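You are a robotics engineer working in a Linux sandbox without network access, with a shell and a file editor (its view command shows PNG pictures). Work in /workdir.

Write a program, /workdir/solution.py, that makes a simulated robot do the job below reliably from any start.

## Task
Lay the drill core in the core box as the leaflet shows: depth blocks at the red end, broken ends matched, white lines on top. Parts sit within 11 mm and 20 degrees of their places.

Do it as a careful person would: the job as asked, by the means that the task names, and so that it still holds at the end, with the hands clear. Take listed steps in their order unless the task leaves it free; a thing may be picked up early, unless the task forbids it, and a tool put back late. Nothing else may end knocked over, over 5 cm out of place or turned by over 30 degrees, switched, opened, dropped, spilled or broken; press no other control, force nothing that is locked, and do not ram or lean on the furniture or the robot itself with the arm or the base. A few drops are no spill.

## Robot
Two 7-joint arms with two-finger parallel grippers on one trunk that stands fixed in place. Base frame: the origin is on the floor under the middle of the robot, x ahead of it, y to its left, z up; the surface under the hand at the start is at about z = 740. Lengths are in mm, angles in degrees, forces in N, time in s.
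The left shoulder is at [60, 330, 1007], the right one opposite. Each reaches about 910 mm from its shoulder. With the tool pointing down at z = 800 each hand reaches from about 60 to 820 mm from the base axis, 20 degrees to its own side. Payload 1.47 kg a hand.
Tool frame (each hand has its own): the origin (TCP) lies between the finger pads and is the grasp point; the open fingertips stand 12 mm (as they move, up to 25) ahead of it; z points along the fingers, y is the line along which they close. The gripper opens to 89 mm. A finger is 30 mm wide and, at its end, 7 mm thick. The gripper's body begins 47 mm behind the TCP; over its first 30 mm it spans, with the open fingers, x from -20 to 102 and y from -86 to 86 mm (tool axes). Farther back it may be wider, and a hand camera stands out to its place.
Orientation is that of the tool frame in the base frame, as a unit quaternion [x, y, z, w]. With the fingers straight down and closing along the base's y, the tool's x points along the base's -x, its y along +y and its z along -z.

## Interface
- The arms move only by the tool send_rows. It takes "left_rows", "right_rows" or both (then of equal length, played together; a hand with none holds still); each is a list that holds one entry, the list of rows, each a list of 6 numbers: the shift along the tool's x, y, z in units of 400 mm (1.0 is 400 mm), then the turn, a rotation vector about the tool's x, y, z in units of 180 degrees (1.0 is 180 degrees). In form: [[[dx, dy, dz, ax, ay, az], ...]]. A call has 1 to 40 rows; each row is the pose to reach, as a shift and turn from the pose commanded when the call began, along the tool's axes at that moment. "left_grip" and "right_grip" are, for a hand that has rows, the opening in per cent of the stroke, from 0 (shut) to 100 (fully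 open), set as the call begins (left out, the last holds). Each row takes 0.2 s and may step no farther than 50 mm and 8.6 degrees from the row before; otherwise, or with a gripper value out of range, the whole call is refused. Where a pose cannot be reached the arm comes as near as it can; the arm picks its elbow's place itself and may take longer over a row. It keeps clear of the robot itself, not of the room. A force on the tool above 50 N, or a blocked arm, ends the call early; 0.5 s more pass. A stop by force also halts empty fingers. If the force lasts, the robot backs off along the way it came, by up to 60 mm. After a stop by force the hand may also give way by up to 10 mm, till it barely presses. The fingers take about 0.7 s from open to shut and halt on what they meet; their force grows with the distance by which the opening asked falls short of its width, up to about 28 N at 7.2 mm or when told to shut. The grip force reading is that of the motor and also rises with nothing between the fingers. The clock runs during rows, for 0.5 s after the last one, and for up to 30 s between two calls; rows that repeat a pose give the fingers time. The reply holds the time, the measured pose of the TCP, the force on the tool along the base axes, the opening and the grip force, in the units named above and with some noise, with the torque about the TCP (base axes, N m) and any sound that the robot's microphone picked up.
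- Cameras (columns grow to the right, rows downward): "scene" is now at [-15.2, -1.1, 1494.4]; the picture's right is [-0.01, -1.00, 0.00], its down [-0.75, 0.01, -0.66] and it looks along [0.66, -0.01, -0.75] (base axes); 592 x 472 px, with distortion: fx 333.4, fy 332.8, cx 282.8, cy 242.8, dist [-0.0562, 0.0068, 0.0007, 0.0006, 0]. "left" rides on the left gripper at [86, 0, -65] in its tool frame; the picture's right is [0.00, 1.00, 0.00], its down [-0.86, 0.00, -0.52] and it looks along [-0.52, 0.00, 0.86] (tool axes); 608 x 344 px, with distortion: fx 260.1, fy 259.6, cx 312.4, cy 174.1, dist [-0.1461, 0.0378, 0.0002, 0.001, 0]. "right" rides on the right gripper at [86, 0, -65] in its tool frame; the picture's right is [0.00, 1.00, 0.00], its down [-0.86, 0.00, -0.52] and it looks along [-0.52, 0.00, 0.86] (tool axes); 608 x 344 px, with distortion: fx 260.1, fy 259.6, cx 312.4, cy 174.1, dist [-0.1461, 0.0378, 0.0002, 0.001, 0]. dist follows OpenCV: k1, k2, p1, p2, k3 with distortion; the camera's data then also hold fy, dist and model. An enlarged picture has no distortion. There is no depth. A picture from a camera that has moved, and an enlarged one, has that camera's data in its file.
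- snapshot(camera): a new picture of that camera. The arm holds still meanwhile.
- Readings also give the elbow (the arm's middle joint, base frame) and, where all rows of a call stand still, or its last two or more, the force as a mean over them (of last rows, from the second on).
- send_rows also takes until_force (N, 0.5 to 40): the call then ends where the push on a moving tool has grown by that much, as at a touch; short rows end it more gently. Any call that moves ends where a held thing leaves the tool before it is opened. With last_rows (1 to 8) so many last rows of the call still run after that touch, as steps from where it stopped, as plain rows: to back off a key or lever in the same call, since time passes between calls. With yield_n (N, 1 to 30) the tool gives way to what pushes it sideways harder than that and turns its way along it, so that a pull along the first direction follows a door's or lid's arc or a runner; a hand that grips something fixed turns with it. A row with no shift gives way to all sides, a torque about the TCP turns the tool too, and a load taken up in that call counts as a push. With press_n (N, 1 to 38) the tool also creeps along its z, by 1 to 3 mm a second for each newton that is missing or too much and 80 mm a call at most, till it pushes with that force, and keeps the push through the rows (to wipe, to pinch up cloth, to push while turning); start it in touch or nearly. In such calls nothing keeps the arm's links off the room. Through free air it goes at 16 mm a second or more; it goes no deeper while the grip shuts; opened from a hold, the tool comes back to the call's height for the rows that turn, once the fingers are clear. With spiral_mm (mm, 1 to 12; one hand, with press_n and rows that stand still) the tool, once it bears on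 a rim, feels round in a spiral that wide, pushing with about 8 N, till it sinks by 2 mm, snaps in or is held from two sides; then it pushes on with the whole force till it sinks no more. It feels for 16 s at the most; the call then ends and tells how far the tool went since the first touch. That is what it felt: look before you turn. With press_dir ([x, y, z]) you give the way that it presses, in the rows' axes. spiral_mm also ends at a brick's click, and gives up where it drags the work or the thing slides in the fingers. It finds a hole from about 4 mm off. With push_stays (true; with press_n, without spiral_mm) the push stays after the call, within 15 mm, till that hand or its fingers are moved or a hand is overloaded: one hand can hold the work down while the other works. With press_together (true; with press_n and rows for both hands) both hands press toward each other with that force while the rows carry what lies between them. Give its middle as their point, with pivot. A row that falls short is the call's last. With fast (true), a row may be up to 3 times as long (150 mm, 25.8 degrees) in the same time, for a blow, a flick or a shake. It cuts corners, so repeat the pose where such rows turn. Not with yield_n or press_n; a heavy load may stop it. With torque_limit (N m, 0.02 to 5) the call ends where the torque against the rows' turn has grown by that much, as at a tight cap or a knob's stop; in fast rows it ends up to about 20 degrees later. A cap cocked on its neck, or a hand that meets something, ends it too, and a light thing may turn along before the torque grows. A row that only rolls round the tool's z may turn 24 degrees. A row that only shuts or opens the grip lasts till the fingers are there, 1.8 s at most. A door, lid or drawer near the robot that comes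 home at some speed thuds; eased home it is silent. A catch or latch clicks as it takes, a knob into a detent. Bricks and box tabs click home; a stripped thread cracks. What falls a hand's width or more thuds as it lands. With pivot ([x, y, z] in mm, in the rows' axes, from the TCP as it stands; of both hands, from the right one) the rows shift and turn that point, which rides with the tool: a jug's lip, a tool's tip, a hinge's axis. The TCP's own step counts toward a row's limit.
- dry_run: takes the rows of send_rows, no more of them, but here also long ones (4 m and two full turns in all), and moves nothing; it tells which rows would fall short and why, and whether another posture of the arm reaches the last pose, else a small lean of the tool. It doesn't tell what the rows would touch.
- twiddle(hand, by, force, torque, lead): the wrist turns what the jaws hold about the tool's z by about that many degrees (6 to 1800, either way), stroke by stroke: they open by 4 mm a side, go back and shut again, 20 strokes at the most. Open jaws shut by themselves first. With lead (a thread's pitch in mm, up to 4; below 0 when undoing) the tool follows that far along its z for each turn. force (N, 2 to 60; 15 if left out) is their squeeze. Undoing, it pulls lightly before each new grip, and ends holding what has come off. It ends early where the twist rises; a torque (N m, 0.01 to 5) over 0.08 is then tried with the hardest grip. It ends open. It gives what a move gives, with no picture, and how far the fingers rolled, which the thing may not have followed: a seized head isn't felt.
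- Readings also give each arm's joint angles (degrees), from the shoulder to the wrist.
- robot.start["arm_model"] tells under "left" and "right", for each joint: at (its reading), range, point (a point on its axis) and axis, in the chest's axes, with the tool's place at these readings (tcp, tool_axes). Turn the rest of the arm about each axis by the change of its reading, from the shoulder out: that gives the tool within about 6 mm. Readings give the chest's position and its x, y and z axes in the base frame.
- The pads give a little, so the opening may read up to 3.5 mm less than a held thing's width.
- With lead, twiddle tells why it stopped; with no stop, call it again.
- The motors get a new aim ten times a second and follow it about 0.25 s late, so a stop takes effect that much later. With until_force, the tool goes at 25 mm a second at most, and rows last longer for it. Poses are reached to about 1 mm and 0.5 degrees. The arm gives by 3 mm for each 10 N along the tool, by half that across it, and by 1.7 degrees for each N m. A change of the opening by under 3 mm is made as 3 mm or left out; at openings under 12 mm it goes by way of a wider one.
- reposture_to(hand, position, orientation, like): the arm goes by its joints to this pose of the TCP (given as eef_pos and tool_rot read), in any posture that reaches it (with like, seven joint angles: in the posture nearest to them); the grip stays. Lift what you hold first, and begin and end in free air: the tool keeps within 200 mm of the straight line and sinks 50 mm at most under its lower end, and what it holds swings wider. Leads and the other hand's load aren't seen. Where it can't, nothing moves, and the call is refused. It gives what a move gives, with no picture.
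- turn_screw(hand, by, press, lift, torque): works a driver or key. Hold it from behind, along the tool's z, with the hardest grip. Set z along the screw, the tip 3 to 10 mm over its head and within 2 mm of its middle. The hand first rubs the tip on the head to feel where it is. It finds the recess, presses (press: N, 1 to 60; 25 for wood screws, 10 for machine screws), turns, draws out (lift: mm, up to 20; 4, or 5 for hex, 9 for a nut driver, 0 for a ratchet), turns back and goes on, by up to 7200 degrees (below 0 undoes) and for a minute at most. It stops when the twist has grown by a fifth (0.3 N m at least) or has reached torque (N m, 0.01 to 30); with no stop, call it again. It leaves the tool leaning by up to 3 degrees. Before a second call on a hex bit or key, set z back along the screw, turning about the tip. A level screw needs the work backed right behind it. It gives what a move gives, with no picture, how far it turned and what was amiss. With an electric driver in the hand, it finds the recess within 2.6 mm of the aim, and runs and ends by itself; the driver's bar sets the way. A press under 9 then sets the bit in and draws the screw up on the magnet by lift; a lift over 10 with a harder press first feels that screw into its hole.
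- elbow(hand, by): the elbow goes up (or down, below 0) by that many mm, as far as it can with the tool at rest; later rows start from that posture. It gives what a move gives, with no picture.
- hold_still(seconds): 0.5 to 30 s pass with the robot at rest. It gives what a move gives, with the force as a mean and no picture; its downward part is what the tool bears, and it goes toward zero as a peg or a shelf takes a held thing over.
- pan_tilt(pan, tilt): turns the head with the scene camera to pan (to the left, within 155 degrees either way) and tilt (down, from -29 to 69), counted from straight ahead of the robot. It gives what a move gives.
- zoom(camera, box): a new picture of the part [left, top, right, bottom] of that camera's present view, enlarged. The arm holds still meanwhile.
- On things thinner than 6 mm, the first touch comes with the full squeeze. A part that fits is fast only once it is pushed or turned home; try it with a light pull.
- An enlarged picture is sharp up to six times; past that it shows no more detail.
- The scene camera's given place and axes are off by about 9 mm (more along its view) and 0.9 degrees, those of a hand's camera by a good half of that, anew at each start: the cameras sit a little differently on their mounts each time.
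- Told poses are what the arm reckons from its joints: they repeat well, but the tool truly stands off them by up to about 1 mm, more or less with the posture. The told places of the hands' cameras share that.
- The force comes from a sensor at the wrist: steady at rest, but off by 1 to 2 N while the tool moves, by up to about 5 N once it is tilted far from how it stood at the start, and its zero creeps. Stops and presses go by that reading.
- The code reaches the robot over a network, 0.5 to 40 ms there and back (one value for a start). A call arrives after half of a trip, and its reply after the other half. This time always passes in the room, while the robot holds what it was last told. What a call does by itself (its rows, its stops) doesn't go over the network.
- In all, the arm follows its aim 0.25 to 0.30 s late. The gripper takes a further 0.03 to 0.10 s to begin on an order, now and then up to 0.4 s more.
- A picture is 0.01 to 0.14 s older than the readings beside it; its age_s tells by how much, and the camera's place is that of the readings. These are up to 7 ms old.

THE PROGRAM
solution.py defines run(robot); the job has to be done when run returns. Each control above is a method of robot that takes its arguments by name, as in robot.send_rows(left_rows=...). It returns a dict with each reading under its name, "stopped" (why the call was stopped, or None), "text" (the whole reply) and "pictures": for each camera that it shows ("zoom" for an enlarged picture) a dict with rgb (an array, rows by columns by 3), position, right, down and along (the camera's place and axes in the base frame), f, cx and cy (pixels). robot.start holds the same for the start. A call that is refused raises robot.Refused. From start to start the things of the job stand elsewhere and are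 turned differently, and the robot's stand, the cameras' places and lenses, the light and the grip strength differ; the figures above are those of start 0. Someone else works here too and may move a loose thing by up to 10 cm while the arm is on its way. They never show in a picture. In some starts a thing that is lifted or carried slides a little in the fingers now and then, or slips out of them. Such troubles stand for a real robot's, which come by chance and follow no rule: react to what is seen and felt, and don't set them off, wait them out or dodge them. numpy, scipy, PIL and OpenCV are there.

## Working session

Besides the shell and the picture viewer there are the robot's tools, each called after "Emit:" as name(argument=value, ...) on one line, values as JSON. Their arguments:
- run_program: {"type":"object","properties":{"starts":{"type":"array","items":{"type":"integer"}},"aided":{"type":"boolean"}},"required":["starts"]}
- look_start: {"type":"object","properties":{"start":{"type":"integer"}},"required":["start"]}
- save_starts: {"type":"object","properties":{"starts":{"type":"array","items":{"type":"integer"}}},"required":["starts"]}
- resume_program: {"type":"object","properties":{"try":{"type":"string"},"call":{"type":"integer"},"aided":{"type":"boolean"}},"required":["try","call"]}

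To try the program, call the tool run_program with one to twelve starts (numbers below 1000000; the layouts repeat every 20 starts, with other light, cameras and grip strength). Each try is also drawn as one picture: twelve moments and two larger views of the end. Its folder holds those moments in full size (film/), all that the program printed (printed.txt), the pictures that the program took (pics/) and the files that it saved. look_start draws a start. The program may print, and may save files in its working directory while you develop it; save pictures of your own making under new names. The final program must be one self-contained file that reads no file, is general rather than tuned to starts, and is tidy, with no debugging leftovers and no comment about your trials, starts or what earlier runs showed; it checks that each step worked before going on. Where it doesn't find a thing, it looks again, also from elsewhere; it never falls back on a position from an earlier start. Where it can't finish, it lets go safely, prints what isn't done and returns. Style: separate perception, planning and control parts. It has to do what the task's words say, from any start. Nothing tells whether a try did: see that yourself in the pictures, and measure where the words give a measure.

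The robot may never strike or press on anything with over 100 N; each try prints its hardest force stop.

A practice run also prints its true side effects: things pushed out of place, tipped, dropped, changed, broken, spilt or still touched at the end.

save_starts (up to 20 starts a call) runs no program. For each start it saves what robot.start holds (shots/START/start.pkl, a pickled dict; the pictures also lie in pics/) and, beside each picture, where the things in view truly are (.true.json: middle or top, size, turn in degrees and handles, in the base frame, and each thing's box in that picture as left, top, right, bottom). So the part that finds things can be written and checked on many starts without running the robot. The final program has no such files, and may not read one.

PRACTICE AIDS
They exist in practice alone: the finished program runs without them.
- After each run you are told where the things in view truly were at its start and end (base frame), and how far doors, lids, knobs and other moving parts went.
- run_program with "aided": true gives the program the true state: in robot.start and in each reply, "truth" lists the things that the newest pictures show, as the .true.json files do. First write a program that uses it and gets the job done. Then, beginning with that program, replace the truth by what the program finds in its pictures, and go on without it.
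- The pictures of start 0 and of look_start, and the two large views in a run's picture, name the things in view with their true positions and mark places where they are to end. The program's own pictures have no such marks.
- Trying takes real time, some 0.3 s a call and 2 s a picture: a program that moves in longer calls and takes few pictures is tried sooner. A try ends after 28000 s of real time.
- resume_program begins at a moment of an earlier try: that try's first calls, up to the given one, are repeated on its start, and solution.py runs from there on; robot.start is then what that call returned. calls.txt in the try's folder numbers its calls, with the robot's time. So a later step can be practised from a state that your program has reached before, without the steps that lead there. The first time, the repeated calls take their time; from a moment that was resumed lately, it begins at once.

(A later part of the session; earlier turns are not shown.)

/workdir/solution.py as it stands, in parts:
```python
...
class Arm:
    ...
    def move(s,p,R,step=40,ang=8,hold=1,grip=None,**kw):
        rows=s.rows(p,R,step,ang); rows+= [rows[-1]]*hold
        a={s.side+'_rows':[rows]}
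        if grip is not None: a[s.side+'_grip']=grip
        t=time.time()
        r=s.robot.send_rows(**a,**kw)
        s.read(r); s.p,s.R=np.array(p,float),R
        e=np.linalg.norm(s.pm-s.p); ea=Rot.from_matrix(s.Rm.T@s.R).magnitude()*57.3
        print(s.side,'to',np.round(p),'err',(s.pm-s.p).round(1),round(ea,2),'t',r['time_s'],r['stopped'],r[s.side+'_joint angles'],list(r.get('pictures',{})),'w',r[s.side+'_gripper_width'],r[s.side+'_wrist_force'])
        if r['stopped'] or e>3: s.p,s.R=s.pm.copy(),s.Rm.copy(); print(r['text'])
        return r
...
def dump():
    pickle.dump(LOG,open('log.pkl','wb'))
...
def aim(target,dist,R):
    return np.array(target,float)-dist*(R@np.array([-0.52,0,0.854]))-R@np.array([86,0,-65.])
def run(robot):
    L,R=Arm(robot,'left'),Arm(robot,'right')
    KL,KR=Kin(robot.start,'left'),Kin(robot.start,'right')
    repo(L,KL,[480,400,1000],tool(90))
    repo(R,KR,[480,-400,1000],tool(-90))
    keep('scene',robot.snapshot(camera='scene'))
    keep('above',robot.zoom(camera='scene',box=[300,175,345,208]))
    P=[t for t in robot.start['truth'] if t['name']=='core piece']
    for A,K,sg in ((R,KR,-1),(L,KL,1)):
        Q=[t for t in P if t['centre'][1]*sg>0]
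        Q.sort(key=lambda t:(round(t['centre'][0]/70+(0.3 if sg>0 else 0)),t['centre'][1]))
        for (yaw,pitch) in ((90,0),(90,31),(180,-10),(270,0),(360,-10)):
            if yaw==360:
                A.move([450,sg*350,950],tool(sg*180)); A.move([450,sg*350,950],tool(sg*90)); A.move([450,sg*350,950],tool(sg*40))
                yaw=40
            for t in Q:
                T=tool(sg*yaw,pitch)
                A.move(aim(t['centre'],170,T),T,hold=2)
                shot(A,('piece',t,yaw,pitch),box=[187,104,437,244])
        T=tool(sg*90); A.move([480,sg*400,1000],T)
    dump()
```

View /workdir/v/a.png

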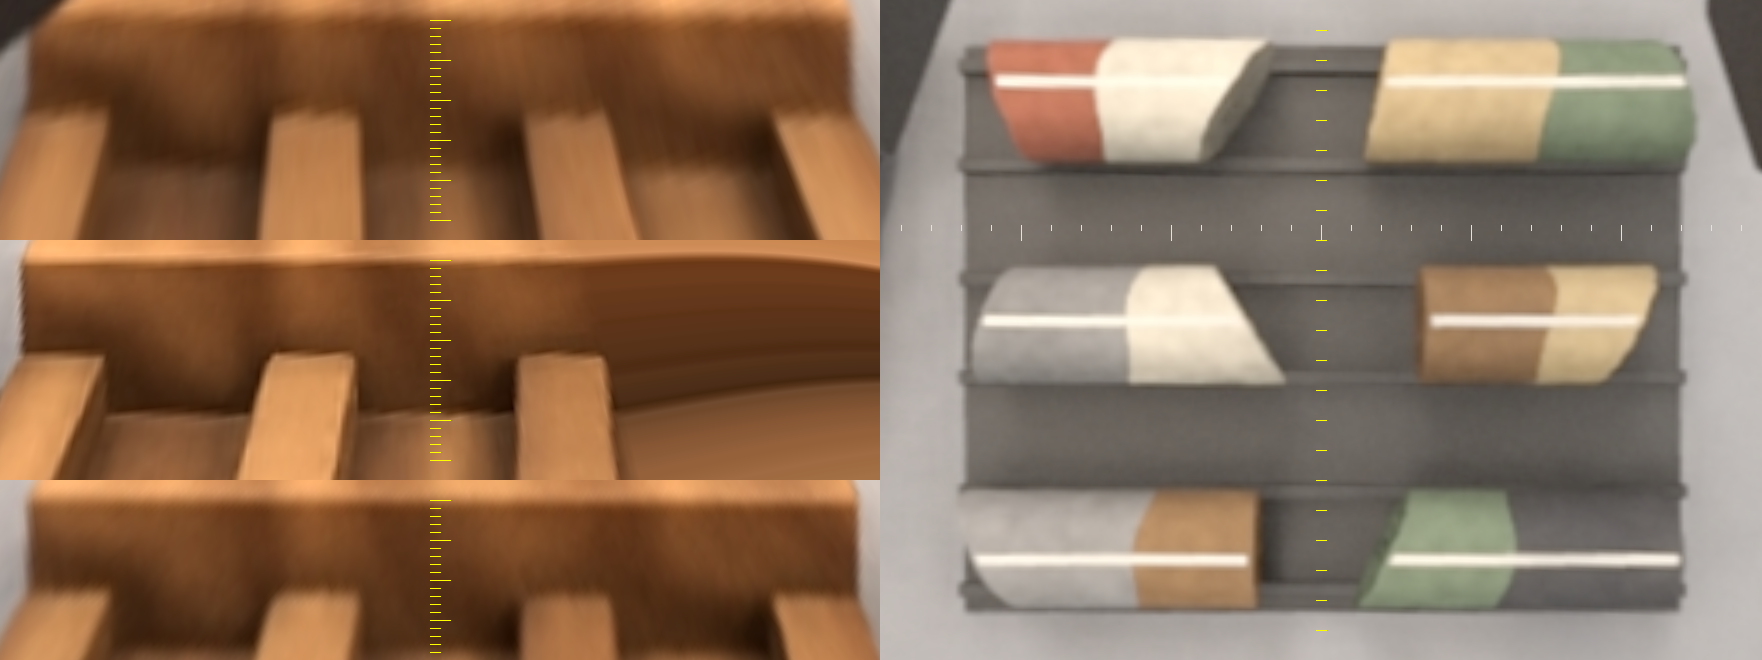

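```bash
cd /workdir; df -h . | tail -1; mkdir -p src; cat > src/a_head.py <<'EOF'
"""Lay the drill core in the core box as the leaflet shows.

Lengths are in mm and angles in degrees.  The file has five parts: the things of the job,
geometry, perception, planning and control; the job itself comes last.
"""
import itertools
from collections import namedtuple

import cv2
import numpy as np
from scipy.ndimage import gaussian_filter1d
from scipy.optimize import least_squares
from scipy.spatial.transform import Rotation

# ======================================================================================
# The things of the job
# ======================================================================================
# Box frame: origin on the table under its middle, x from the red end along the channels.
TABLE = 740.0
BOX_OUTER, BOX_INNER, BOX_SIDE = 183.0, 165.3, 105.0      # half lengths and half width
FLOOR, DIVIDER, WALL = 12.0, 26.0, 50.0                   # heights
CHANNELS = (62.5, 0.0, -62.5)                             # in the order of the leaflet's steps
CHANNEL_HALF = 20.5
RACK_HALF, RACK_TOP = (120.0, 95.0), 6.0
LEAFLET_WIDTH, LEAFLET_HEIGHT, LEAFLET_LEAN = 424.0, 304.0, 30.0
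BLOCK_HALF = np.array([12.0, 18.0, 23.0])
RADIUS, REST = 18.0, 17.4                                 # a piece's radius, its axis' height at rest
LINE_HALF = 1.35

# The leaflet, row by row from the red end.  A piece is its two colours, its length along the
# axis, the slopes dx/dy of its two ends, and the place and wave of the colour change.
LEAFLET = (
    ("yellow", (("brown", "tan", 63.6, 0.00, 0.44, (5.3, 1.2, 0.0)),
                ("tan", "red", 87.6, 0.44, -0.25, (-7.1, 0.7, -1.0)),
                ("red", "cream", 70.4, -0.25, 0.64, (-3.6, -0.4, -1.1)),
                ("cream", "brown", 73.7, 0.64, 0.00, (4.1, -1.1, -0.2)))),
    ("blue", (("brown", "grey", 82.7, 0.00, -0.53, (-6.5, -0.7, 0.9)),
              ("grey", "tan", 57.4, -0.53, 0.21, (-2.9, 0.4, 1.1)),
              ("tan", "green", 90.4, 0.21, -0.36, (5.5, 1.1, 0.3)),
              ("green", "red", 64.8, -0.36, 0.00, (5.1, 0.9, -0.7)))),
    ("white", (("red", "grey", 68.6, 0.00, 0.31, (-2.9, -0.1, -1.1)),
               ("grey", "cream", 78.3, 0.31, -0.62, (4.7, -1.0, -0.4)),
               ("cream", "green", 60.7, -0.62, 0.49, (5.1, -1.0, 0.7)),
               ("green", "black", 87.8, 0.49, 0.00, (-7.0, 0.0, 1.2)))),
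)
LEAFLET_GAP = 1.8


class Part:
    """A block or a piece: x runs along its row, z is up when it lies as it should."""

    def __init__(self, colours, half, slopes=(0.0, 0.0), seam=None):
        self.colours, self.half, self.slopes, self.seam = colours, np.array(half, float), slopes, seam
        self.is_block = seam is None
        self.name = "-".join(colours) + (" block" if self.is_block else " piece")
        self.place = None       # where it belongs, in the box frame
        self.pose = None        # where it was last seen, in the base frame
        self.laid = None        # where it was last seen once laid, in the box frame


def make_rows():
    rows = []
    for y, (block, pieces) in zip(CHANNELS, LEAFLET):
        row = [Part((block,), BLOCK_HALF)]
        row += [Part((a, b), (length / 2, REST, REST), (s0, s1), seam)
                for a, b, length, s0, s1, seam in pieces]
        x = -BOX_INNER - 0.5
        for part in row:
            x += LEAFLET_GAP + part.half[0]
            part.place = Pose((x, y, FLOOR + part.half[2]))
            x += part.half[0]
        rows.append(row)
    return rows


# ======================================================================================
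# Geometry
# ======================================================================================
X, Y, Z = np.eye(3)


def unit(v):
    return v / np.maximum(np.linalg.norm(v, axis=-1, keepdims=True), 1e-9)


def wrap(angle):
    return (angle + 180.0) % 360.0 - 180.0


def azimuth(v):
    return float(np.degrees(np.arctan2(v[1], v[0])))


def turn(vector):
    """Rotation matrix of a rotation vector in degrees."""
    return cv2.Rodrigues(np.radians(np.asarray(vector, float)))[0]


def turn_vector(R):
    return Rotation.from_matrix(R).as_rotvec(degrees=True)


def angle_between(A, B):
    return float(np.degrees(np.arccos(np.clip((np.trace(A.T @ B) - 1) / 2, -1, 1))))


class Pose:
    """A rigid frame; `a @ b` chains frames, `a @ points` maps points out of the frame."""

    def __init__(self, p=(0, 0, 0), R=np.eye(3)):
        self.p, self.R = np.array(p, float), R

    def __matmul__(self, other):
        if isinstance(other, Pose):
            return Pose(self.p + self.R @ other.p, self.R @ other.R)
        return np.asarray(other, float) @ self.R.T + self.p

    @property
    def inv(self):
        return Pose(-self.p @ self.R, self.R.T)

    @property
    def yaw(self):
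        return azimuth(self.R[:, 0])

    def shifted(self, d):
        return Pose(self.p + d, self.R)

    def at_height(self, z):
        return Pose((self.p[0], self.p[1], z), self.R)


def flat_pose(x, y, z, yaw):
    return Pose((x, y, z), turn(yaw * Z))


class Solid(namedtuple("Solid", "pose half")):
    """An oriented box."""

    def distance(self, points):
        d = np.abs((points - self.pose.p) @ self.pose.R) - self.half
        return np.linalg.norm(np.maximum(d, 0), axis=-1) + np.minimum(d.max(-1), 0)

    def hides(self, eye, points):
        """Which points does the box hide from the eye?"""
        start = self.pose.inv @ eye
        way = self.pose.inv @ points - start
        way = np.where(np.abs(way) < 1e-9, 1e-9, way)
        a, b = (-self.half - start) / way, (self.half - start) / way
        enter, leave = np.minimum(a, b).max(-1), np.maximum(a, b).min(-1)
        return (enter < leave) & (leave > 0) & (enter < 1 - 1.5 / np.linalg.norm(way, axis=-1))


def solid(frame, low, high):
    low, high = np.array(low, float), np.array(high, float)
    return Solid(frame @ Pose((low + high) / 2), np.abs(high - low) / 2)


def box_walls(box):
    return [solid(box, (s * BOX_INNER, -BOX_SIDE, 0), (s * BOX_OUTER, BOX_SIDE, WALL)) for s in (-1, 1)]


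def box_solids(box):
    sides = sorted([-BOX_SIDE, BOX_SIDE] + [y + s * CHANNEL_HALF for y in CHANNELS for s in (-1, 1)])
    dividers = [solid(box, (-BOX_INNER, a, 0), (BOX_INNER, b, DIVIDER))
                for a, b in zip(sides[::2], sides[1::2])]
    return box_walls(box) + dividers + [solid(box, (-BOX_OUTER, -BOX_SIDE, 0), (BOX_OUTER, BOX_SIDE, FLOOR))]


def part_solid(part, pose):
    return solid(pose, -part.half - X * RADIUS * abs(part.slopes[0]), part.half + X * RADIUS * abs(part.slopes[1]))


# The hand.  Its heading is the way from the fingers to the camera, its tilt lifts the camera
# about the closing line, and its lean lifts one finger.
STROKE, FINGER_HALF = 88.8, 15.0
CAMERA_PLACE, CAMERA_VIEW = np.array([86.0, 0.0, -65.0]), unit(np.array([-0.52, 0.0, 0.855]))


def hand_axes(heading, tilt=0.0, lean=0.0):
    return turn(heading * Z) @ turn((180.0 + lean) * X) @ turn(tilt * Y)


def hand_angles(R):
    return np.degrees([np.arctan2(R[0, 1], -R[1, 1]), np.arctan2(R[2, 0], -R[2, 2]),
                       np.arcsin(np.clip(-R[2, 1], -1, 1))])


def fingertip(opening):
    """How far the fingertips stand ahead of the TCP."""
    return float(np.interp(opening, (0, 24, 36, 53, 70, 89), (24.3, 25.0, 24.4, 22.3, 18.5, 12.2)))


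def finger_solids(tool, opening, grow=0.0):
    tip, inner = fingertip(opening), opening / 2
    steps = ((0, 18, 7), (18, 34, 12), (34, 50, 24), (50, 72, 42))
    return [solid(tool, (-FINGER_HALF - grow, s * (inner - grow), tip - a + grow),
                  (FINGER_HALF + grow, s * (inner + thick + grow), tip - b))
            for s in (-1, 1) for a, b, thick in steps]


EOF
cat > src/c_plan.py <<'EOF'
# ======================================================================================
# Planning
# ======================================================================================
SIDES = {"left": 1, "right": -1}
SHOULDER = {"left": np.array([60.0, 330.0, 1007.0]), "right": np.array([60.0, -330.0, 1007.0])}
WRIST_BACK, WRIST_OFFSET, ARM_LENGTH = 246.8, 76.0, 638.0
HOVER = 68.0            # from a resting place up to where the hand looks and travels
ROOM_TO_GRASP, ROOM_TO_RELEASE = 22.0, 8.0

Transfer = namedtuple("Transfer", "cost side grasp width target final")


class World:
    """What is known about the table."""

    def __init__(self):
        self.rows = make_rows()
        self.parts = [part for row in self.rows for part in row]
        self.box = self.leaflet = None
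        self.racks = []

    def obstacles(self, but=None):
        found = box_solids(self.box) + self.racks + [self.leaflet]
        found += [part_solid(p, p.pose) for p in self.parts if p is not but and p.pose is not None]
        return [s for s in found if s is not None]


def surface_points(solids, spacing):
    points = []
    for s in solids:
        grid = np.stack(np.meshgrid(*[np.linspace(-1, 1, int(2 * h / spacing) + 2) for h in s.half]), -1)
        points.append(s.pose @ (grid[np.abs(grid).max(-1) == 1] * s.half))
    return np.vstack(points)


HAND_BODY = surface_points([solid(Pose(), (-20, -62, -47), (20, 62, -77)),
                            solid(Pose(), (62, -22, -47), (104, 22, -90)),
                            solid(Pose(), (-42, -62, -77), (42, 62, -150)),
                            solid(Pose(), (-55, -55, -150), (55, 55, -290))], 20.0)
FINGER_POINTS = {}


def clearance(points, obstacles):
    low, high = points.min(0), points.max(0)
    middle, size = (low + high) / 2, np.linalg.norm(high - low) / 2
    least = low[2] - TABLE
    for s in obstacles:
        if s.distance(middle) - size < least:
            least = min(least, s.distance(points).min())
    return least


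def finger_clearance(tool, opening, obstacles):
    key = round(opening)
    if key not in FINGER_POINTS:
        FINGER_POINTS[key] = surface_points(finger_solids(Pose(), key), 8.0)
    return clearance(tool @ FINGER_POINTS[key], obstacles)


def body_clearance(tool, obstacles):
    return clearance(tool @ HAND_BODY, obstacles)


def wrist_roll(side, tool):
    """The hand's heading from the way out of the shoulder; the last joint ends near 180."""
    wrist = tool.p - WRIST_BACK * tool.R[:, 2]
    return wrap(hand_angles(tool.R)[0] - azimuth(wrist - SHOULDER[side]))


def spare_reach(side, tool):
    """By how much the arm could reach farther; below zero the pose is out of reach."""
    way = (tool.p - WRIST_BACK * tool.R[:, 2] - SHOULDER[side]) @ tool.R
    stretch = np.hypot(np.hypot(way[0], way[1]) - WRIST_OFFSET, way[2])
    return min(ARM_LENGTH - stretch, stretch - 200.0, 3 * (158.0 - abs(wrist_roll(side, tool))))


def sweep(side, start, end, step=34.0, swing=7.5):
    """Poses from one to another, easing in and out, turning the way that the wrist allows."""
    a, b = hand_angles(start.R), hand_angles(end.R)
    change = wrist_roll(side, end) - wrist_roll(side, start)
    b[0] = a[0] + change + wrap(b[0] - a[0] - change)
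    size = max(np.linalg.norm(end.p - start.p) / step, np.abs(b - a).sum() / swing)
    count = max(1, int(np.ceil(size + min(size, 1.0) - 1e-6)))
    pace = np.ones(count)
    pace[[0, -1]] = 0.5
    return [Pose(start.p + f * (end.p - start.p), hand_axes(*(a + f * (b - a))))
            for f in np.cumsum(pace) / pace.sum()]


def plan_path(world, side, start, end):
    """A way through free air that stays in reach and off the leaflet."""
    level = max(start.p[2], end.p[2])
    turning = np.array([520.0, SIDES[side] * 250.0, level])
    routes = ([], [Pose(start.p, end.R)], [Pose(end.p, start.R)],
              [Pose(turning, start.R), Pose(turning, end.R)])
    best = None
    for route in routes:
        stops = [start] + route + [end]
        path = [pose for a, b in zip(stops, stops[1:]) for pose in sweep(side, a, b)]
        spare = min(min(spare_reach(side, pose) for pose in path), leaflet_room(world, path) - 15.0)
        if spare >= min(0.0, spare_reach(side, start), spare_reach(side, end),
                        leaflet_room(world, [start, end]) - 15.0) - 2.0:
            return path
        if best is None or spare > best[0]:
            best = spare, path
    return best[1]


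def leaflet_room(world, poses):
    if world.leaflet is None:
        return np.inf
    return min(world.leaflet.distance(pose @ HAND_BODY).min() for pose in poses)


def hand_at(corner, heading, tilt, lean, width):
    """The tool's pose that puts the lowest edge of the fingertips at a point."""
    R = hand_axes(heading, tilt, lean)
    return Pose(corner - R @ (np.array([-FINGER_HALF * np.sign(tilt), 0, fingertip(width)])), R)


def piece_grasps(part):
    """Grasps across the middle of a piece: (cost, tool pose, width)."""
    axis = part.pose.R[:, 0]
    for way, tilt in itertools.product((1, -1), (0, 10, 20, 28)):
        heading = azimuth(way * axis)
        back = np.interp(tilt, (0, 10, 20, 28), (0, 12, 7, 4))
        corner = part.pose.p - way * back * axis - PIECE_DEPTH * Z
        yield tilt, hand_at(corner, heading, tilt, 0, 2 * REST), 2 * REST


def block_grasps(part):
    """Grasps across a block: (cost, tool pose, width)."""
    R, half = part.pose.R, part.half
    up = int(np.abs(R[2]).argmax())
    for across in {0, 1, 2} - {up}:
        along = 3 - up - across
        for way, tilt, shift in itertools.product((1, -1), (0, 10, 20, 30, 40), (0, -6, 6)):
            forward = way * R[:, along]
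            back = np.interp(tilt, (0, 10, 40), (0, 14, 6))
            corner = part.pose.p + (shift - back) * forward - 2.0 * Z
            yield tilt + abs(shift), hand_at(corner, azimuth(forward), tilt, 0, 2 * half[across]), 2 * half[across]


PIECE_DEPTH = 3.5


def stance_cost(side, tool, opening, obstacles, rests_on_box=False):
    """What it costs to stand the hand here and above here; None if it can't be done."""
    spare = min(spare_reach(side, tool), spare_reach(side, tool.shifted(HOVER * Z)))
    if spare < 0:
        return None
    room = min(finger_clearance(tool.shifted(2.5 * Z if rests_on_box else 0 * Z), opening, obstacles),
               body_clearance(tool, obstacles) - 8.0,
               body_clearance(tool.shifted(HOVER * Z), obstacles) - 8.0)
    if room < 0.5:
        return None
    return max(0.0, 20.0 - spare) * 0.6 + max(0.0, 3.0 - room) * 2.0


def transfers(world, part, start, target, final):
    """All ways to bring a part from one resting pose to another with one grasp."""
    obstacles = world.obstacles(but=part)
    seen, part.pose = part.pose, start
    grasps = list(block_grasps(part) if part.is_block else piece_grasps(part))
    part.pose = seen
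    for (cost, tool, width), side in itertools.product(grasps, SIDES):
        grasp = start.inv @ tool
        if min(spare_reach(side, tool), spare_reach(side, target @ grasp)) < 0:
            continue
        take = stance_cost(side, tool, width + ROOM_TO_GRASP, obstacles)
        if take is None:
            continue
        leave = stance_cost(side, target @ grasp, width + ROOM_TO_RELEASE, obstacles, final)
        if leave is not None:
            swing = abs(wrist_roll(side, tool) - wrist_roll(side, target @ grasp))
            yield Transfer(cost + take + leave + 0.01 * swing, side, grasp, width, target, final)


def plan_transfer(world, part):
    """The best next move for a part: into its place, else to a free spot for a new grasp."""
    goal = world.box @ part.place
    direct = list(transfers(world, part, part.pose, goal, True))
    if direct:
        return min(direct, key=lambda t: t.cost)
    for spot in free_spots(world, part):
        relays = []
        for yaw in (0, -45, 45, 90, -90, 180):
            rest = flat_pose(spot[0], spot[1], TABLE + part.half[2], world.box.yaw + yaw)
            there = min(transfers(world, part, part.pose, rest, False), key=lambda t: t.cost, default=None)
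            if there is not None and any(True for _ in transfers(world, part, rest, goal, True)):
                relays.append(there._replace(cost=there.cost + abs(yaw) * 0.05))
        if relays:
            return min(relays, key=lambda t: t.cost)
    return None


def free_spots(world, part):
    obstacles = world.obstacles(but=part)
    for x, y in ((400, 0), (390, -90), (390, 90), (360, 0), (350, -160), (350, 160)):
        if min(s.distance(np.array([x, y, TABLE + 5.0])) for s in obstacles) > 70:
            yield x, y


def seat(world, part):
    """Where a part is let down and where it is then slid to, in the box frame."""
    row = next(r for r in world.rows if part in r)
    k = row.index(part)
    y = part.place.p[1]
    low, high = -BOX_INNER + part.half[0], BOX_INNER - part.half[0]
    for other in row:
        if other is not part and other.laid is not None:
            way = 1 if row.index(other) < k else -1
            slope = other.slopes[way > 0]
            end = other.laid @ (way * other.half[0] * X)
            x = end[0] + slope * (y - end[1]) + way * part.half[0]
            low, high = (max(low, x), high) if way > 0 else (low, min(high, x))
    room = high - low
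    rest = low + min(room / 2, 1.0 if k < len(row) - 1 else 2.5)
    entry = max(rest, low + min(room / 2, 5.0))
    return part.place.shifted((entry - part.place.p[0]) * X), part.place.shifted((rest - part.place.p[0]) * X)


def joint_guess(side, tool):
    """Joint angles near those of the elbow-up posture for a pose."""
    way = tool.p - SHOULDER[side]
    return [-SIDES[side] * azimuth(way) - 10.0, 10.0, 10.0, 110.0, 0.0, 70.0, SIDES[side] * wrist_roll(side, tool)]


def park_pose(side):
    return Pose((400.0, SIDES[side] * 520.0, 980.0), hand_axes(-SIDES[side] * 60.0))


EOF
cat > src/d_ctrl.py <<'EOF'
# ======================================================================================
# Control
# ======================================================================================
class Arm:
    """One arm: its readings and its moves."""

    def __init__(self, robot, side):
        self.robot, self.side = robot, side
        self.read(robot.start)
        self.aim = self.pose

    def read(self, reply):
        self.pose = Pose(reply[self.side + "_eef_pos"],
                         Rotation.from_quat(reply[self.side + "_tool_rot"]).as_matrix())
        self.opening = reply[self.side + "_gripper_width"]
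        self.stopped = reply["stopped"]

    def is_at(self, pose):
        return np.linalg.norm(self.pose.p - pose.p) < 3.0 and angle_between(self.pose.R, pose.R) < 2.0

    def follow(self, path, opening=None, **options):
        """Go along poses; True if the last one was reached."""
        path = list(path)
        while path:
            count = 1
            while count < min(len(path), 40) and angle_between(self.aim.R, path[count].R) < 165.0:
                count += 1
            stretch, path = path[:count], path[count:]
            rows = [np.r_[step.p / 400.0, turn_vector(step.R) / 180.0].tolist()
                    for step in (self.aim.inv @ pose for pose in stretch)]
            orders = {self.side + "_rows": [rows]}
            if opening is not None:
                orders[self.side + "_grip"] = float(np.clip(100.0 * opening / STROKE, 0, 100))
            self.read(self.robot.send_rows(**orders, **options))
            if self.stopped or not self.is_at(stretch[-1]):
                self.aim = self.pose
                return False
            self.aim = stretch[-1]
        return True

    def move(self, goal, opening=None, step=34.0):
        return self.follow(sweep(self.side, self.aim, goal, step) + [goal], opening)

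    def feel(self, legs, force):
        """Go to each (pose, step) in turn; True if nothing was touched."""
        path = []
        for pose, step in legs:
            path += sweep(self.side, path[-1] if path else self.aim, pose, step, 2.0)
        return self.follow(path, until_force=force)

    def grip(self, opening):
        self.follow([self.aim], opening)

    def settle(self):
        """Take the pose at rest as the one from which the next rows count."""
        self.read(self.robot.hold_still(seconds=0.5))
        self.aim = self.pose

    def reposture(self, goal):
        self.read(self.robot.reposture_to(hand=self.side, position=goal.p.tolist(),
                                          orientation=Rotation.from_matrix(goal.R).as_quat().tolist(),
                                          like=joint_guess(self.side, goal)))
        self.aim = goal if self.is_at(goal) else self.pose


EOF
cat > dev/logger.py <<'EOF'


class _Logged:
    def __init__(self, robot):
        import pickle
        self._r, self.start, self.Refused = robot, robot.start, robot.Refused
        self._f = open("log.pkl", "wb"); self._n = 0
        self._put("start", {}, robot.start)
    def _put(self, name, kw, reply):
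        import pickle
        r = dict(reply)
        if "pictures" in r:
            r["pictures"] = {k: {a: b for a, b in v.items() if a != "rgb"} for k, v in r["pictures"].items()}
        pickle.dump((name, kw, r), self._f); self._f.flush()
    def __getattr__(self, name):
        def call(**kw):
            self._n += 1
            try:
                r = getattr(self._r, name)(**kw)
            except self.Refused as e:
                print("   [%d] REFUSED" % self._n, name, e); self._put(name, kw, {"refused": str(e)}); raise
            self._put(name, kw, r); self.last = r
            extra = [l for l in r["text"].split("\n") if any(w in l for w in ("out of reach", "sound", "left the", "blocked", "microphone", "slid", "backed"))]
            if extra: print("   [%d] %s" % (self._n, " | ".join(extra)))
            return r
        return call


_run = run
def run(robot):
    _run(_Logged(robot))
EOF
cat > dev/aided_job.py <<'EOF'
SIZES = [None,72,100,87,85,None,92,71,101,71,None,74,95,81,97]
def true_pose(part, t):
    pose = flat_pose(*t["centre"], t["yaw"])
    if not part.is_block:
        if abs(t["centre"][2]-764)<1: pose.p[2]=763.5
        pose = pose @ Pose(X*RADIUS*(abs(part.slopes[0])-abs(part.slopes[1]))/2)
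    return pose
def update(world, reply):
    out = {}
    for t in reply.get("truth", []):
        if t["name"] == "core box":
            b = flat_pose(t["centre"][0], t["centre"][1], TABLE, t["yaw"])
            if world.box is not None and np.linalg.norm(b.p-world.box.p) > 0.5: print("   BOX MOVED", world.box.p, b.p, b.yaw)
            world.box = b; continue
        c = [p for p, s in zip(world.parts, SIZES) if (t["name"].split()[0] == p.colours[0] if p.is_block else (t["name"] == "core piece" and abs(s - t["size"][0]) < .6))]
        if not c: print("   UNKNOWN", t); continue
        if len(c) > 1:
            if c[0].pose is None or c[1].pose is None: c = [c[0] if t["yaw"] < 0 else c[1]]
            else: c = [min(c, key=lambda p: np.linalg.norm(p.pose.p - t["centre"]))]
        p = c[0]; new = true_pose(p, t); out[p] = t
        if p.pose is not None and p is not world.held and (np.linalg.norm(new.p-p.pose.p) > 1.9 or t["tilt"] != p.tilt): print("   MOVED", p.name, p.pose.p.round(), t)
        p.pose = new; p.tilt = t["tilt"]
    return out
def fmt(P): return "%s %s" % (P.p.round(1), turn_vector(P.R).round(1))
def run(robot):
    world = World(); world.held = None
    update(world, robot.start)
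    world.leaflet = solid(Pose((780,0,TABLE), turn(30*Y)), (0,-215,0), (10,215,304))
    arms = {s: Arm(robot, s) for s in SIDES}
    for s, a in arms.items():
        a.reposture(Pose((480, SIDES[s]*400, 1000), hand_axes(-SIDES[s]*90))); a.move(park_pose(s))
    def look(side):
        return update(world, robot.snapshot(camera=side))
    look("scene")
    def travel(a, goal, opening=None):
        return a.follow(plan_path(world, a.side, a.aim, goal) + [goal], opening)
    for s, a in arms.items():
        sg = SIDES[s]
        for heading, tilt, off, d in ((-90,31,60,270),(0,20,0,270),(90,0,0,250),(-90,0,140,220)):
            R = hand_axes(sg*heading, tilt)
            tgt = world.box.p + [-20, sg*off, 25]
            travel(a, Pose(tgt - R @ (CAMERA_PLACE + d*CAMERA_VIEW), R)); a.settle(); look(s)
        R = hand_axes(-sg*90, 20)
        travel(a, Pose(np.array([560, sg*360, 765]) - R @ (CAMERA_PLACE + 290*CAMERA_VIEW), R)); look(s)
        travel(a, park_pose(s))
    last = None
    for part in world.parts:
        for attempt in range(5):
            plan = plan_transfer(world, part)
            if plan is None: print("NO PLAN", part.name); break
            a = arms[plan.side]
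            if last is not None and last is not a: travel(last, park_pose(last.side))
            last = a
            tool = part.pose @ plan.grasp
            print(part.name, plan.side, "final" if plan.final else "RELAY", "angles", hand_angles(tool.R).round(), "cost %.0f" % plan.cost, "call", robot._n)
            before = part.pose
            travel(a, tool.shifted(HOVER*Z), plan.width + ROOM_TO_GRASP)
            e0 = a.pose.p - a.aim.p; aim = a.aim; a.settle(); print("   settle", e0.round(1), (a.pose.p-aim.p).round(1))
            look(a.side)
            if np.linalg.norm(before.p - part.pose.p) > 3: continue
            if not a.feel([(tool, 5.0)], 5.0):
                print("   touched on the way down", a.pose.p - tool.p, a.stopped); a.move(tool.shifted(HOVER*Z)); look("scene"); continue
            a.grip(0); w = a.opening; world.held = part
            nominal = plan.grasp.inv
            ok = a.move(tool.shifted(HOVER*Z), step=20)
            t = look(a.side).get(part); print("   w", w, a.opening, a.stopped, "in hand", fmt(nominal.inv @ a.pose.inv @ part.pose), t and t["tilt"], robot.last.get("left_wrist_force"))
            if a.opening > 15:
                if plan.final: entry, rest = (world.box @ p for p in seat(world, part))
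                else: entry = rest = plan.target
                ok = travel(a, (entry @ plan.grasp).shifted(HOVER*Z)); stopped = a.stopped; a.settle()
                t = look(a.side).get(part); print("   w", a.opening, stopped, "in hand", fmt(nominal.inv @ a.pose.inv @ part.pose), t and t["tilt"])
            if a.opening < 15:
                world.held = None
                a.grip(60); t = look("scene").get(part); print("   LOST", t)
                if t is None or t["tilt"] > 5: break
                continue
            grasp = plan.grasp
            d = (nominal.inv @ a.pose.inv @ part.pose).p
            if np.linalg.norm(d) > 2: grasp = Pose(-d) @ grasp; print("   SLID", d)
            if plan.final: entry, rest = (world.box @ p for p in seat(world, part))
            a.move((entry @ grasp).shifted(46*Z))
            free = a.feel([((entry @ grasp).shifted(5*Z), 5.0), ((rest @ grasp).shifted(4*Z), 2.0), ((rest @ grasp).shifted(-4*Z), 1.2)], 3.0)
            print("   down", free, (a.pose.p - (rest @ grasp).p).round(1), robot.last[a.side+"_wrist_force"], a.opening)
            a.grip(plan.width + ROOM_TO_RELEASE)
            a.move(a.aim.shifted(HOVER*Z), step=20)
            t = look(a.side).get(part); world.held = None
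            print("   laid", fmt(rest.inv @ part.pose), t and t["tilt"], "from place", fmt((world.box @ part.place).inv @ part.pose))
            if plan.final:
                part.laid = world.box.inv @ part.pose; break
    travel(last, park_pose(last.side)); look("scene")
    robot.zoom(camera="scene", box=[190,150,390,320])
    for p in world.parts: print(p.name, fmt((world.box @ p.place).inv @ p.pose), p.tilt)
EOF
cat src/a_head.py src/c_plan.py src/d_ctrl.py dev/aided_job.py dev/logger.py > solution.py; python3 - <<'EOF'
import pickle,time,solution as S, numpy as np
for i in range(20):
    st=pickle.load(open(f'shots/{i}/start.pkl','rb'))
    import json
    T={}
    for c in ('scene','left','right'):
        for t in json.load(open(f'shots/{i}/pics/000_{c}.true.json'))['things']: T[(t['name'],tuple(t['centre']))]=t
    w=S.World(); w.held=None; S.update(w,{'truth':list(T.values())})
    w.leaflet = S.solid(S.Pose((780,0,740), S.turn(30*S.Y)), (0,-215,0), (10,215,304))
    t0=time.time(); out=[]
    for p in w.parts:
        s=''
        for k in range(3):
            pl=S.plan_transfer(w,p)
            if pl is None: s+='NONE'; break
            s+=pl.side[0]+'%d'%round(S.hand_angles((p.pose@pl.grasp).R)[1]); p.pose=pl.target
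            if pl.final: break
        out.append(s)
    print(i,' '.join(out),round(time.time()-t0,1))
EOF
```

```text
/dev/vda        252G  1.5G   80G   2% /
0 l10 r20 l10 r0 l0r0 r0l0 r0 l0 r0 l10 l10 l0 r0 l0 r0 1.5
1 l0 r0l0 l20 r20 r28 r10l0 l20 l0 r0 l28 l20 l0 r0 l0 r0 1.1
2 l40l0 r20 l0 r0 l20 r10l0 r0 l0 r0 l0 l0 l0 r0 l0 r0 1.8
3 l0 r28 l0 r0 r28 r10 r0 l0 r0 l10 l0 l0 r0 l0 r0 0.5
4 l0 r28 l0 r0 l28 NONE r0 l0 r0 l10 l20r0 l0 r0 l0 r0 1.8
5 l20 r10 l0 r0 l20 r0 r0 l0 r0 l10 l0 l0 r0 l0 r0 0.5
6 l0 r0l0 l0 r10 l0r0 r30 r10 l0 r0 l20 l30 l0 r0 l0 r0 0.6
7 l0 r0l0 l0 r0 l28 r0l0 r20 l0 r0 l0 l10l0 l0 r0 l0 r0 2.1
8 l20 r20 l0 r0 l28 r10 r0 l0 r0 l10 NONE l0 r0 l0 r0 0.6
9 NONE r28 l10 r0 l0r0 r20 r10 l0 r0 l10 l0 l0 r0 l0 r0 1.0
10 l10l0 r10 l0 r0 l20 r0 r0 l0 r0 l10 l0 l0 r0 l0 r0 1.2
11 l20l0 r28 l0 r0 l28 NONE r10 l0 r0 l10 l0 l0 r0 l0 r0 1.3
12 l40l0 r28 l0 r0 l28 r10 r0 l0 r0 l10 l0 l0 r0 l0 r0 1.0
13 l30 r28 l10 r0 l0r0 r20 r10 l0 r0 l20 l0 l0 r0 l0 r0 0.5
14 NONE r0l0 l0 r0 l0r0 NONE r10 l0 r0 l20 l30l0 l0 r0 l0 r0 2.2
15 l0 r28 l0 r0 l28 r10 r0 l0 r0 l10 l10r0 l0 r0 l0 r0 1.4
16 l0 r28 l0 r0 r28 r20 l10 l0 r0 l10 l30 l0 r0 l0 r0 0.4
17 l30l0 r20 l0 r0 r28 r30 r0 l0 r0 l10 l20 l0 r0 l0 r0 0.9
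18 l10 r0l0 l20 r20 l0r0 r0l0 l20 l0 r0 l20 l10 l0 r0 l0 r0 1.5
19 l0 r28 l0 r0 r20 r10l0 r10 l0 r0 l10 l10 l0 r0 l0 r0 1.2
```

Emit:
run_program(starts=[0], aided=true)

```text
start 0: the program ran to its end; ended at 551 s after 313 calls; force stops 0; side effects: none; picture: runs/006_start0/film.png
truly, at the start (base frame, mm): core box middle [618.0, -37.0, 765.0], turned -103.0 degrees; yellow depth block middle [767.0, 300.0, 763.0], turned -76.0 degrees; core piece middle [569.0, -442.0, 764.0], turned -89.0 degrees; core piece middle [539.0, 428.0, 764.0], turned 86.0 degrees; core piece middle [636.0, -317.0, 764.0], turned -89.0 degrees; core piece middle [600.0, 306.0, 764.0], turned -94.0 degrees; blue depth block middle [758.0, -298.0, 763.0], turned -75.0 degrees; core piece middle [496.0, -311.0, 764.0], turned 91.0 degrees; core piece middle [530.0, 308.0, 764.0], turned -94.0 degrees; core piece middle [639.0, -438.0, 764.0], turned -89.0 degrees; core piece middle [669.0, 292.0, 764.0], turned 86.0 degrees; white depth block middle [777.0, 376.0, 763.0], turned -122.0 degrees; core piece middle [679.0, 416.0, 764.0], turned -94.0 degrees; core piece middle [566.0, -317.0, 764.0], turned -89.0 degrees; core piece middle [609.0, 423.0, 764.0], turned 86.0 degrees; core piece middle [499.0, -436.0, 764.0], turned -89.0 degrees
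truly, at the end (base frame, mm): core box middle [618.0, -36.0, 765.0], turned -103.0 degrees; yellow depth block middle [714.0, 98.0, 775.0], turned -103.0 degrees; core piece middle [703.0, 50.0, 770.0], turned -102.0 degrees; core piece middle [686.0, -19.0, 770.0], turned -103.0 degrees; core piece middle [667.0, -101.0, 770.0], turned -103.0 degrees; core piece middle [653.0, -165.0, 770.0], turned -103.0 degrees; blue depth block middle [653.0, 112.0, 775.0], turned -104.0 degrees; core piece middle [638.0, 56.0, 770.0], turned -104.0 degrees; core piece middle [599.0, -115.0, 770.0], turned -104.0 degrees; core piece middle [620.0, -37.0, 770.0], turned -103.0 degrees; core piece middle [669.0, 292.0, 764.0], turned 86.0 degrees; white depth block middle [592.0, 126.0, 775.0], turned -103.0 degrees; core piece middle [581.0, 76.0, 770.0], turned -103.0 degrees; core piece middle [564.0, 4.0, 770.0], turned -103.0 degrees; core piece middle [549.0, -61.0, 770.0], turned -103.0 degrees; core piece middle [533.0, -132.0, 770.0], turned -103.0 degrees
 -0.5  0.9] [-0.4, -0.3, 0.8] 36.0
   MOVED brown-grey piece [639.  61. 770.] {'name': 'core piece', 'centre': [638.0, 56.0, 770.0], 'size': [92.0, 35.0, 35.0], 'yaw': -104.0, 'tilt': 2, 'foot_top_z': [751.0, 788.0]}
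   laid [0.3 0.7 0. ] [0. 0. 0.] 0 from place [0.  0.7 0. ] [0. 0. 0.]
red-grey piece left final angles [-94.   0.  -0.] cost 0 call 245
   settle [-0.6  0.2 -0.1] [-0.7  0.1  0. ]
   w 35.2 35.2 None in hand [0.6 0.2 0.1] [ 0.1  0.1 -0. ] 0 None
   w 35.2 None in hand [0.3 0.5 0.4] [ 0.1 -0.2 -0.2] 0
   down False [ 0.3 -0.8  1.9] [-0.1, -0.1, -1.3] 35.2
   laid [1.1 1.3 0.6] [0. 0. 0.] 0 from place [0.3 1.3 0.6] [0. 0. 0.]
grey-cream piece right final angles [-89.   0.  -0.] cost 0 call 262
   settle [0.5 0.8 0.2] [0.5 0.6 0.3]
   w 35.2 35.2 None in hand [-0.3  0.4 -0.4] [-0.2  0.   0. ] 0 None
   w 35.2 None in hand [-0.  -0.5 -0. ] [ 0.1 -0.2  0.1] 0
   down False [ 0.6 -0.8  2.2] [0.6, 0.1, -2.2] 35.2
   laid [-0.1  0.9  0.6] [0. 0. 0.] 0 from place [-1.   0.9  0.6] [0. 0. 0.]
cream-green piece left final angles [86.  0. -0.] cost 1 call 278
   settle [-0.9 -1.5  2.1] [-1.  -1.5  2.1]
   w 35.2 35.2 None in hand [-1.3 -0.4 -0.1] [0.1 0.1 0.2] 0 None
   w 35.2 None in hand [-1.6  0.5 -0.4] [-0.3 -0.  -0.2] 0
   down False [ 0.1 -0.9  1.8] [-0.2, -0.2, 0.9] 35.2
   laid [-0.4  0.9  0.6] [0. 0. 0.] 0 from place [-1.6  0.9  0.6] [0. 0. 0.]
green-black piece right final angles [-89.   0.  -0.] cost 1 call 295
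   settle [ 1.4 -0.6 -1.3] [ 1.3 -0.5 -1.4]
   w 35.2 35.2 None in hand [1.1 0.  0.3] [ 0.4 -0.1 -0.1] 0 None
   w 35.2 None in hand [ 0.8 -0.7 -4. ] [ 0.  -0.2  0.3] 0
   SLID [ 0.75944691 -0.74527297 -4.03821023]
   down False [ 0.4 -0.1  0.4] [0.4, 0.0, -2.3] 35.2
   laid [-0.3  1.3  0.6] [0. 0. 0.] 0 from place [-1.6  1.3  0.6] [0. 0. 0.]
yellow block [-0.2  0.9  0. ] [0. 0. 0.] 0
brown-tan piece [-0.5  0.9  0.6] [0. 0. 1.] 0
tan-red piece [-1.2 -0.1  0.6] [0. 0. 0.] 0
red-cream piece [-3.  -0.1  0.6] [0. 0. 0.] 0
cream-brown piece [-2.1  0.6  0.6] [0. 0. 0.] 0
blue block [-0.1  0.8  0. ] [ 0.  0. -1.] 0
brown-grey piece [-2.1 -1.1  0.6] [ 0.  0. -1.] 2
grey-tan piece [-308.9  -24.5   -5.9] [  -0.   -0. -171.] 0
tan-green piece [-51.5   2.2   0.6] [0. 0. 0.] 17
green-red piece [-45.6  -0.8   0.6] [ 0.  0. -1.] 66
white block [0.  0.7 0. ] [0. 0. 0.] 0
red-grey piece [0.3 1.3 0.6] [0. 0. 0.] 0
grey-cream piece [-1.   0.9  0.6] [0. 0. 0.] 0
cream-green piece [-1.6  0.9  0.6] [0. 0. 0.] 0
green-black piece [-1.6  1.3  0.6] [0. 0. 0.] 0
```

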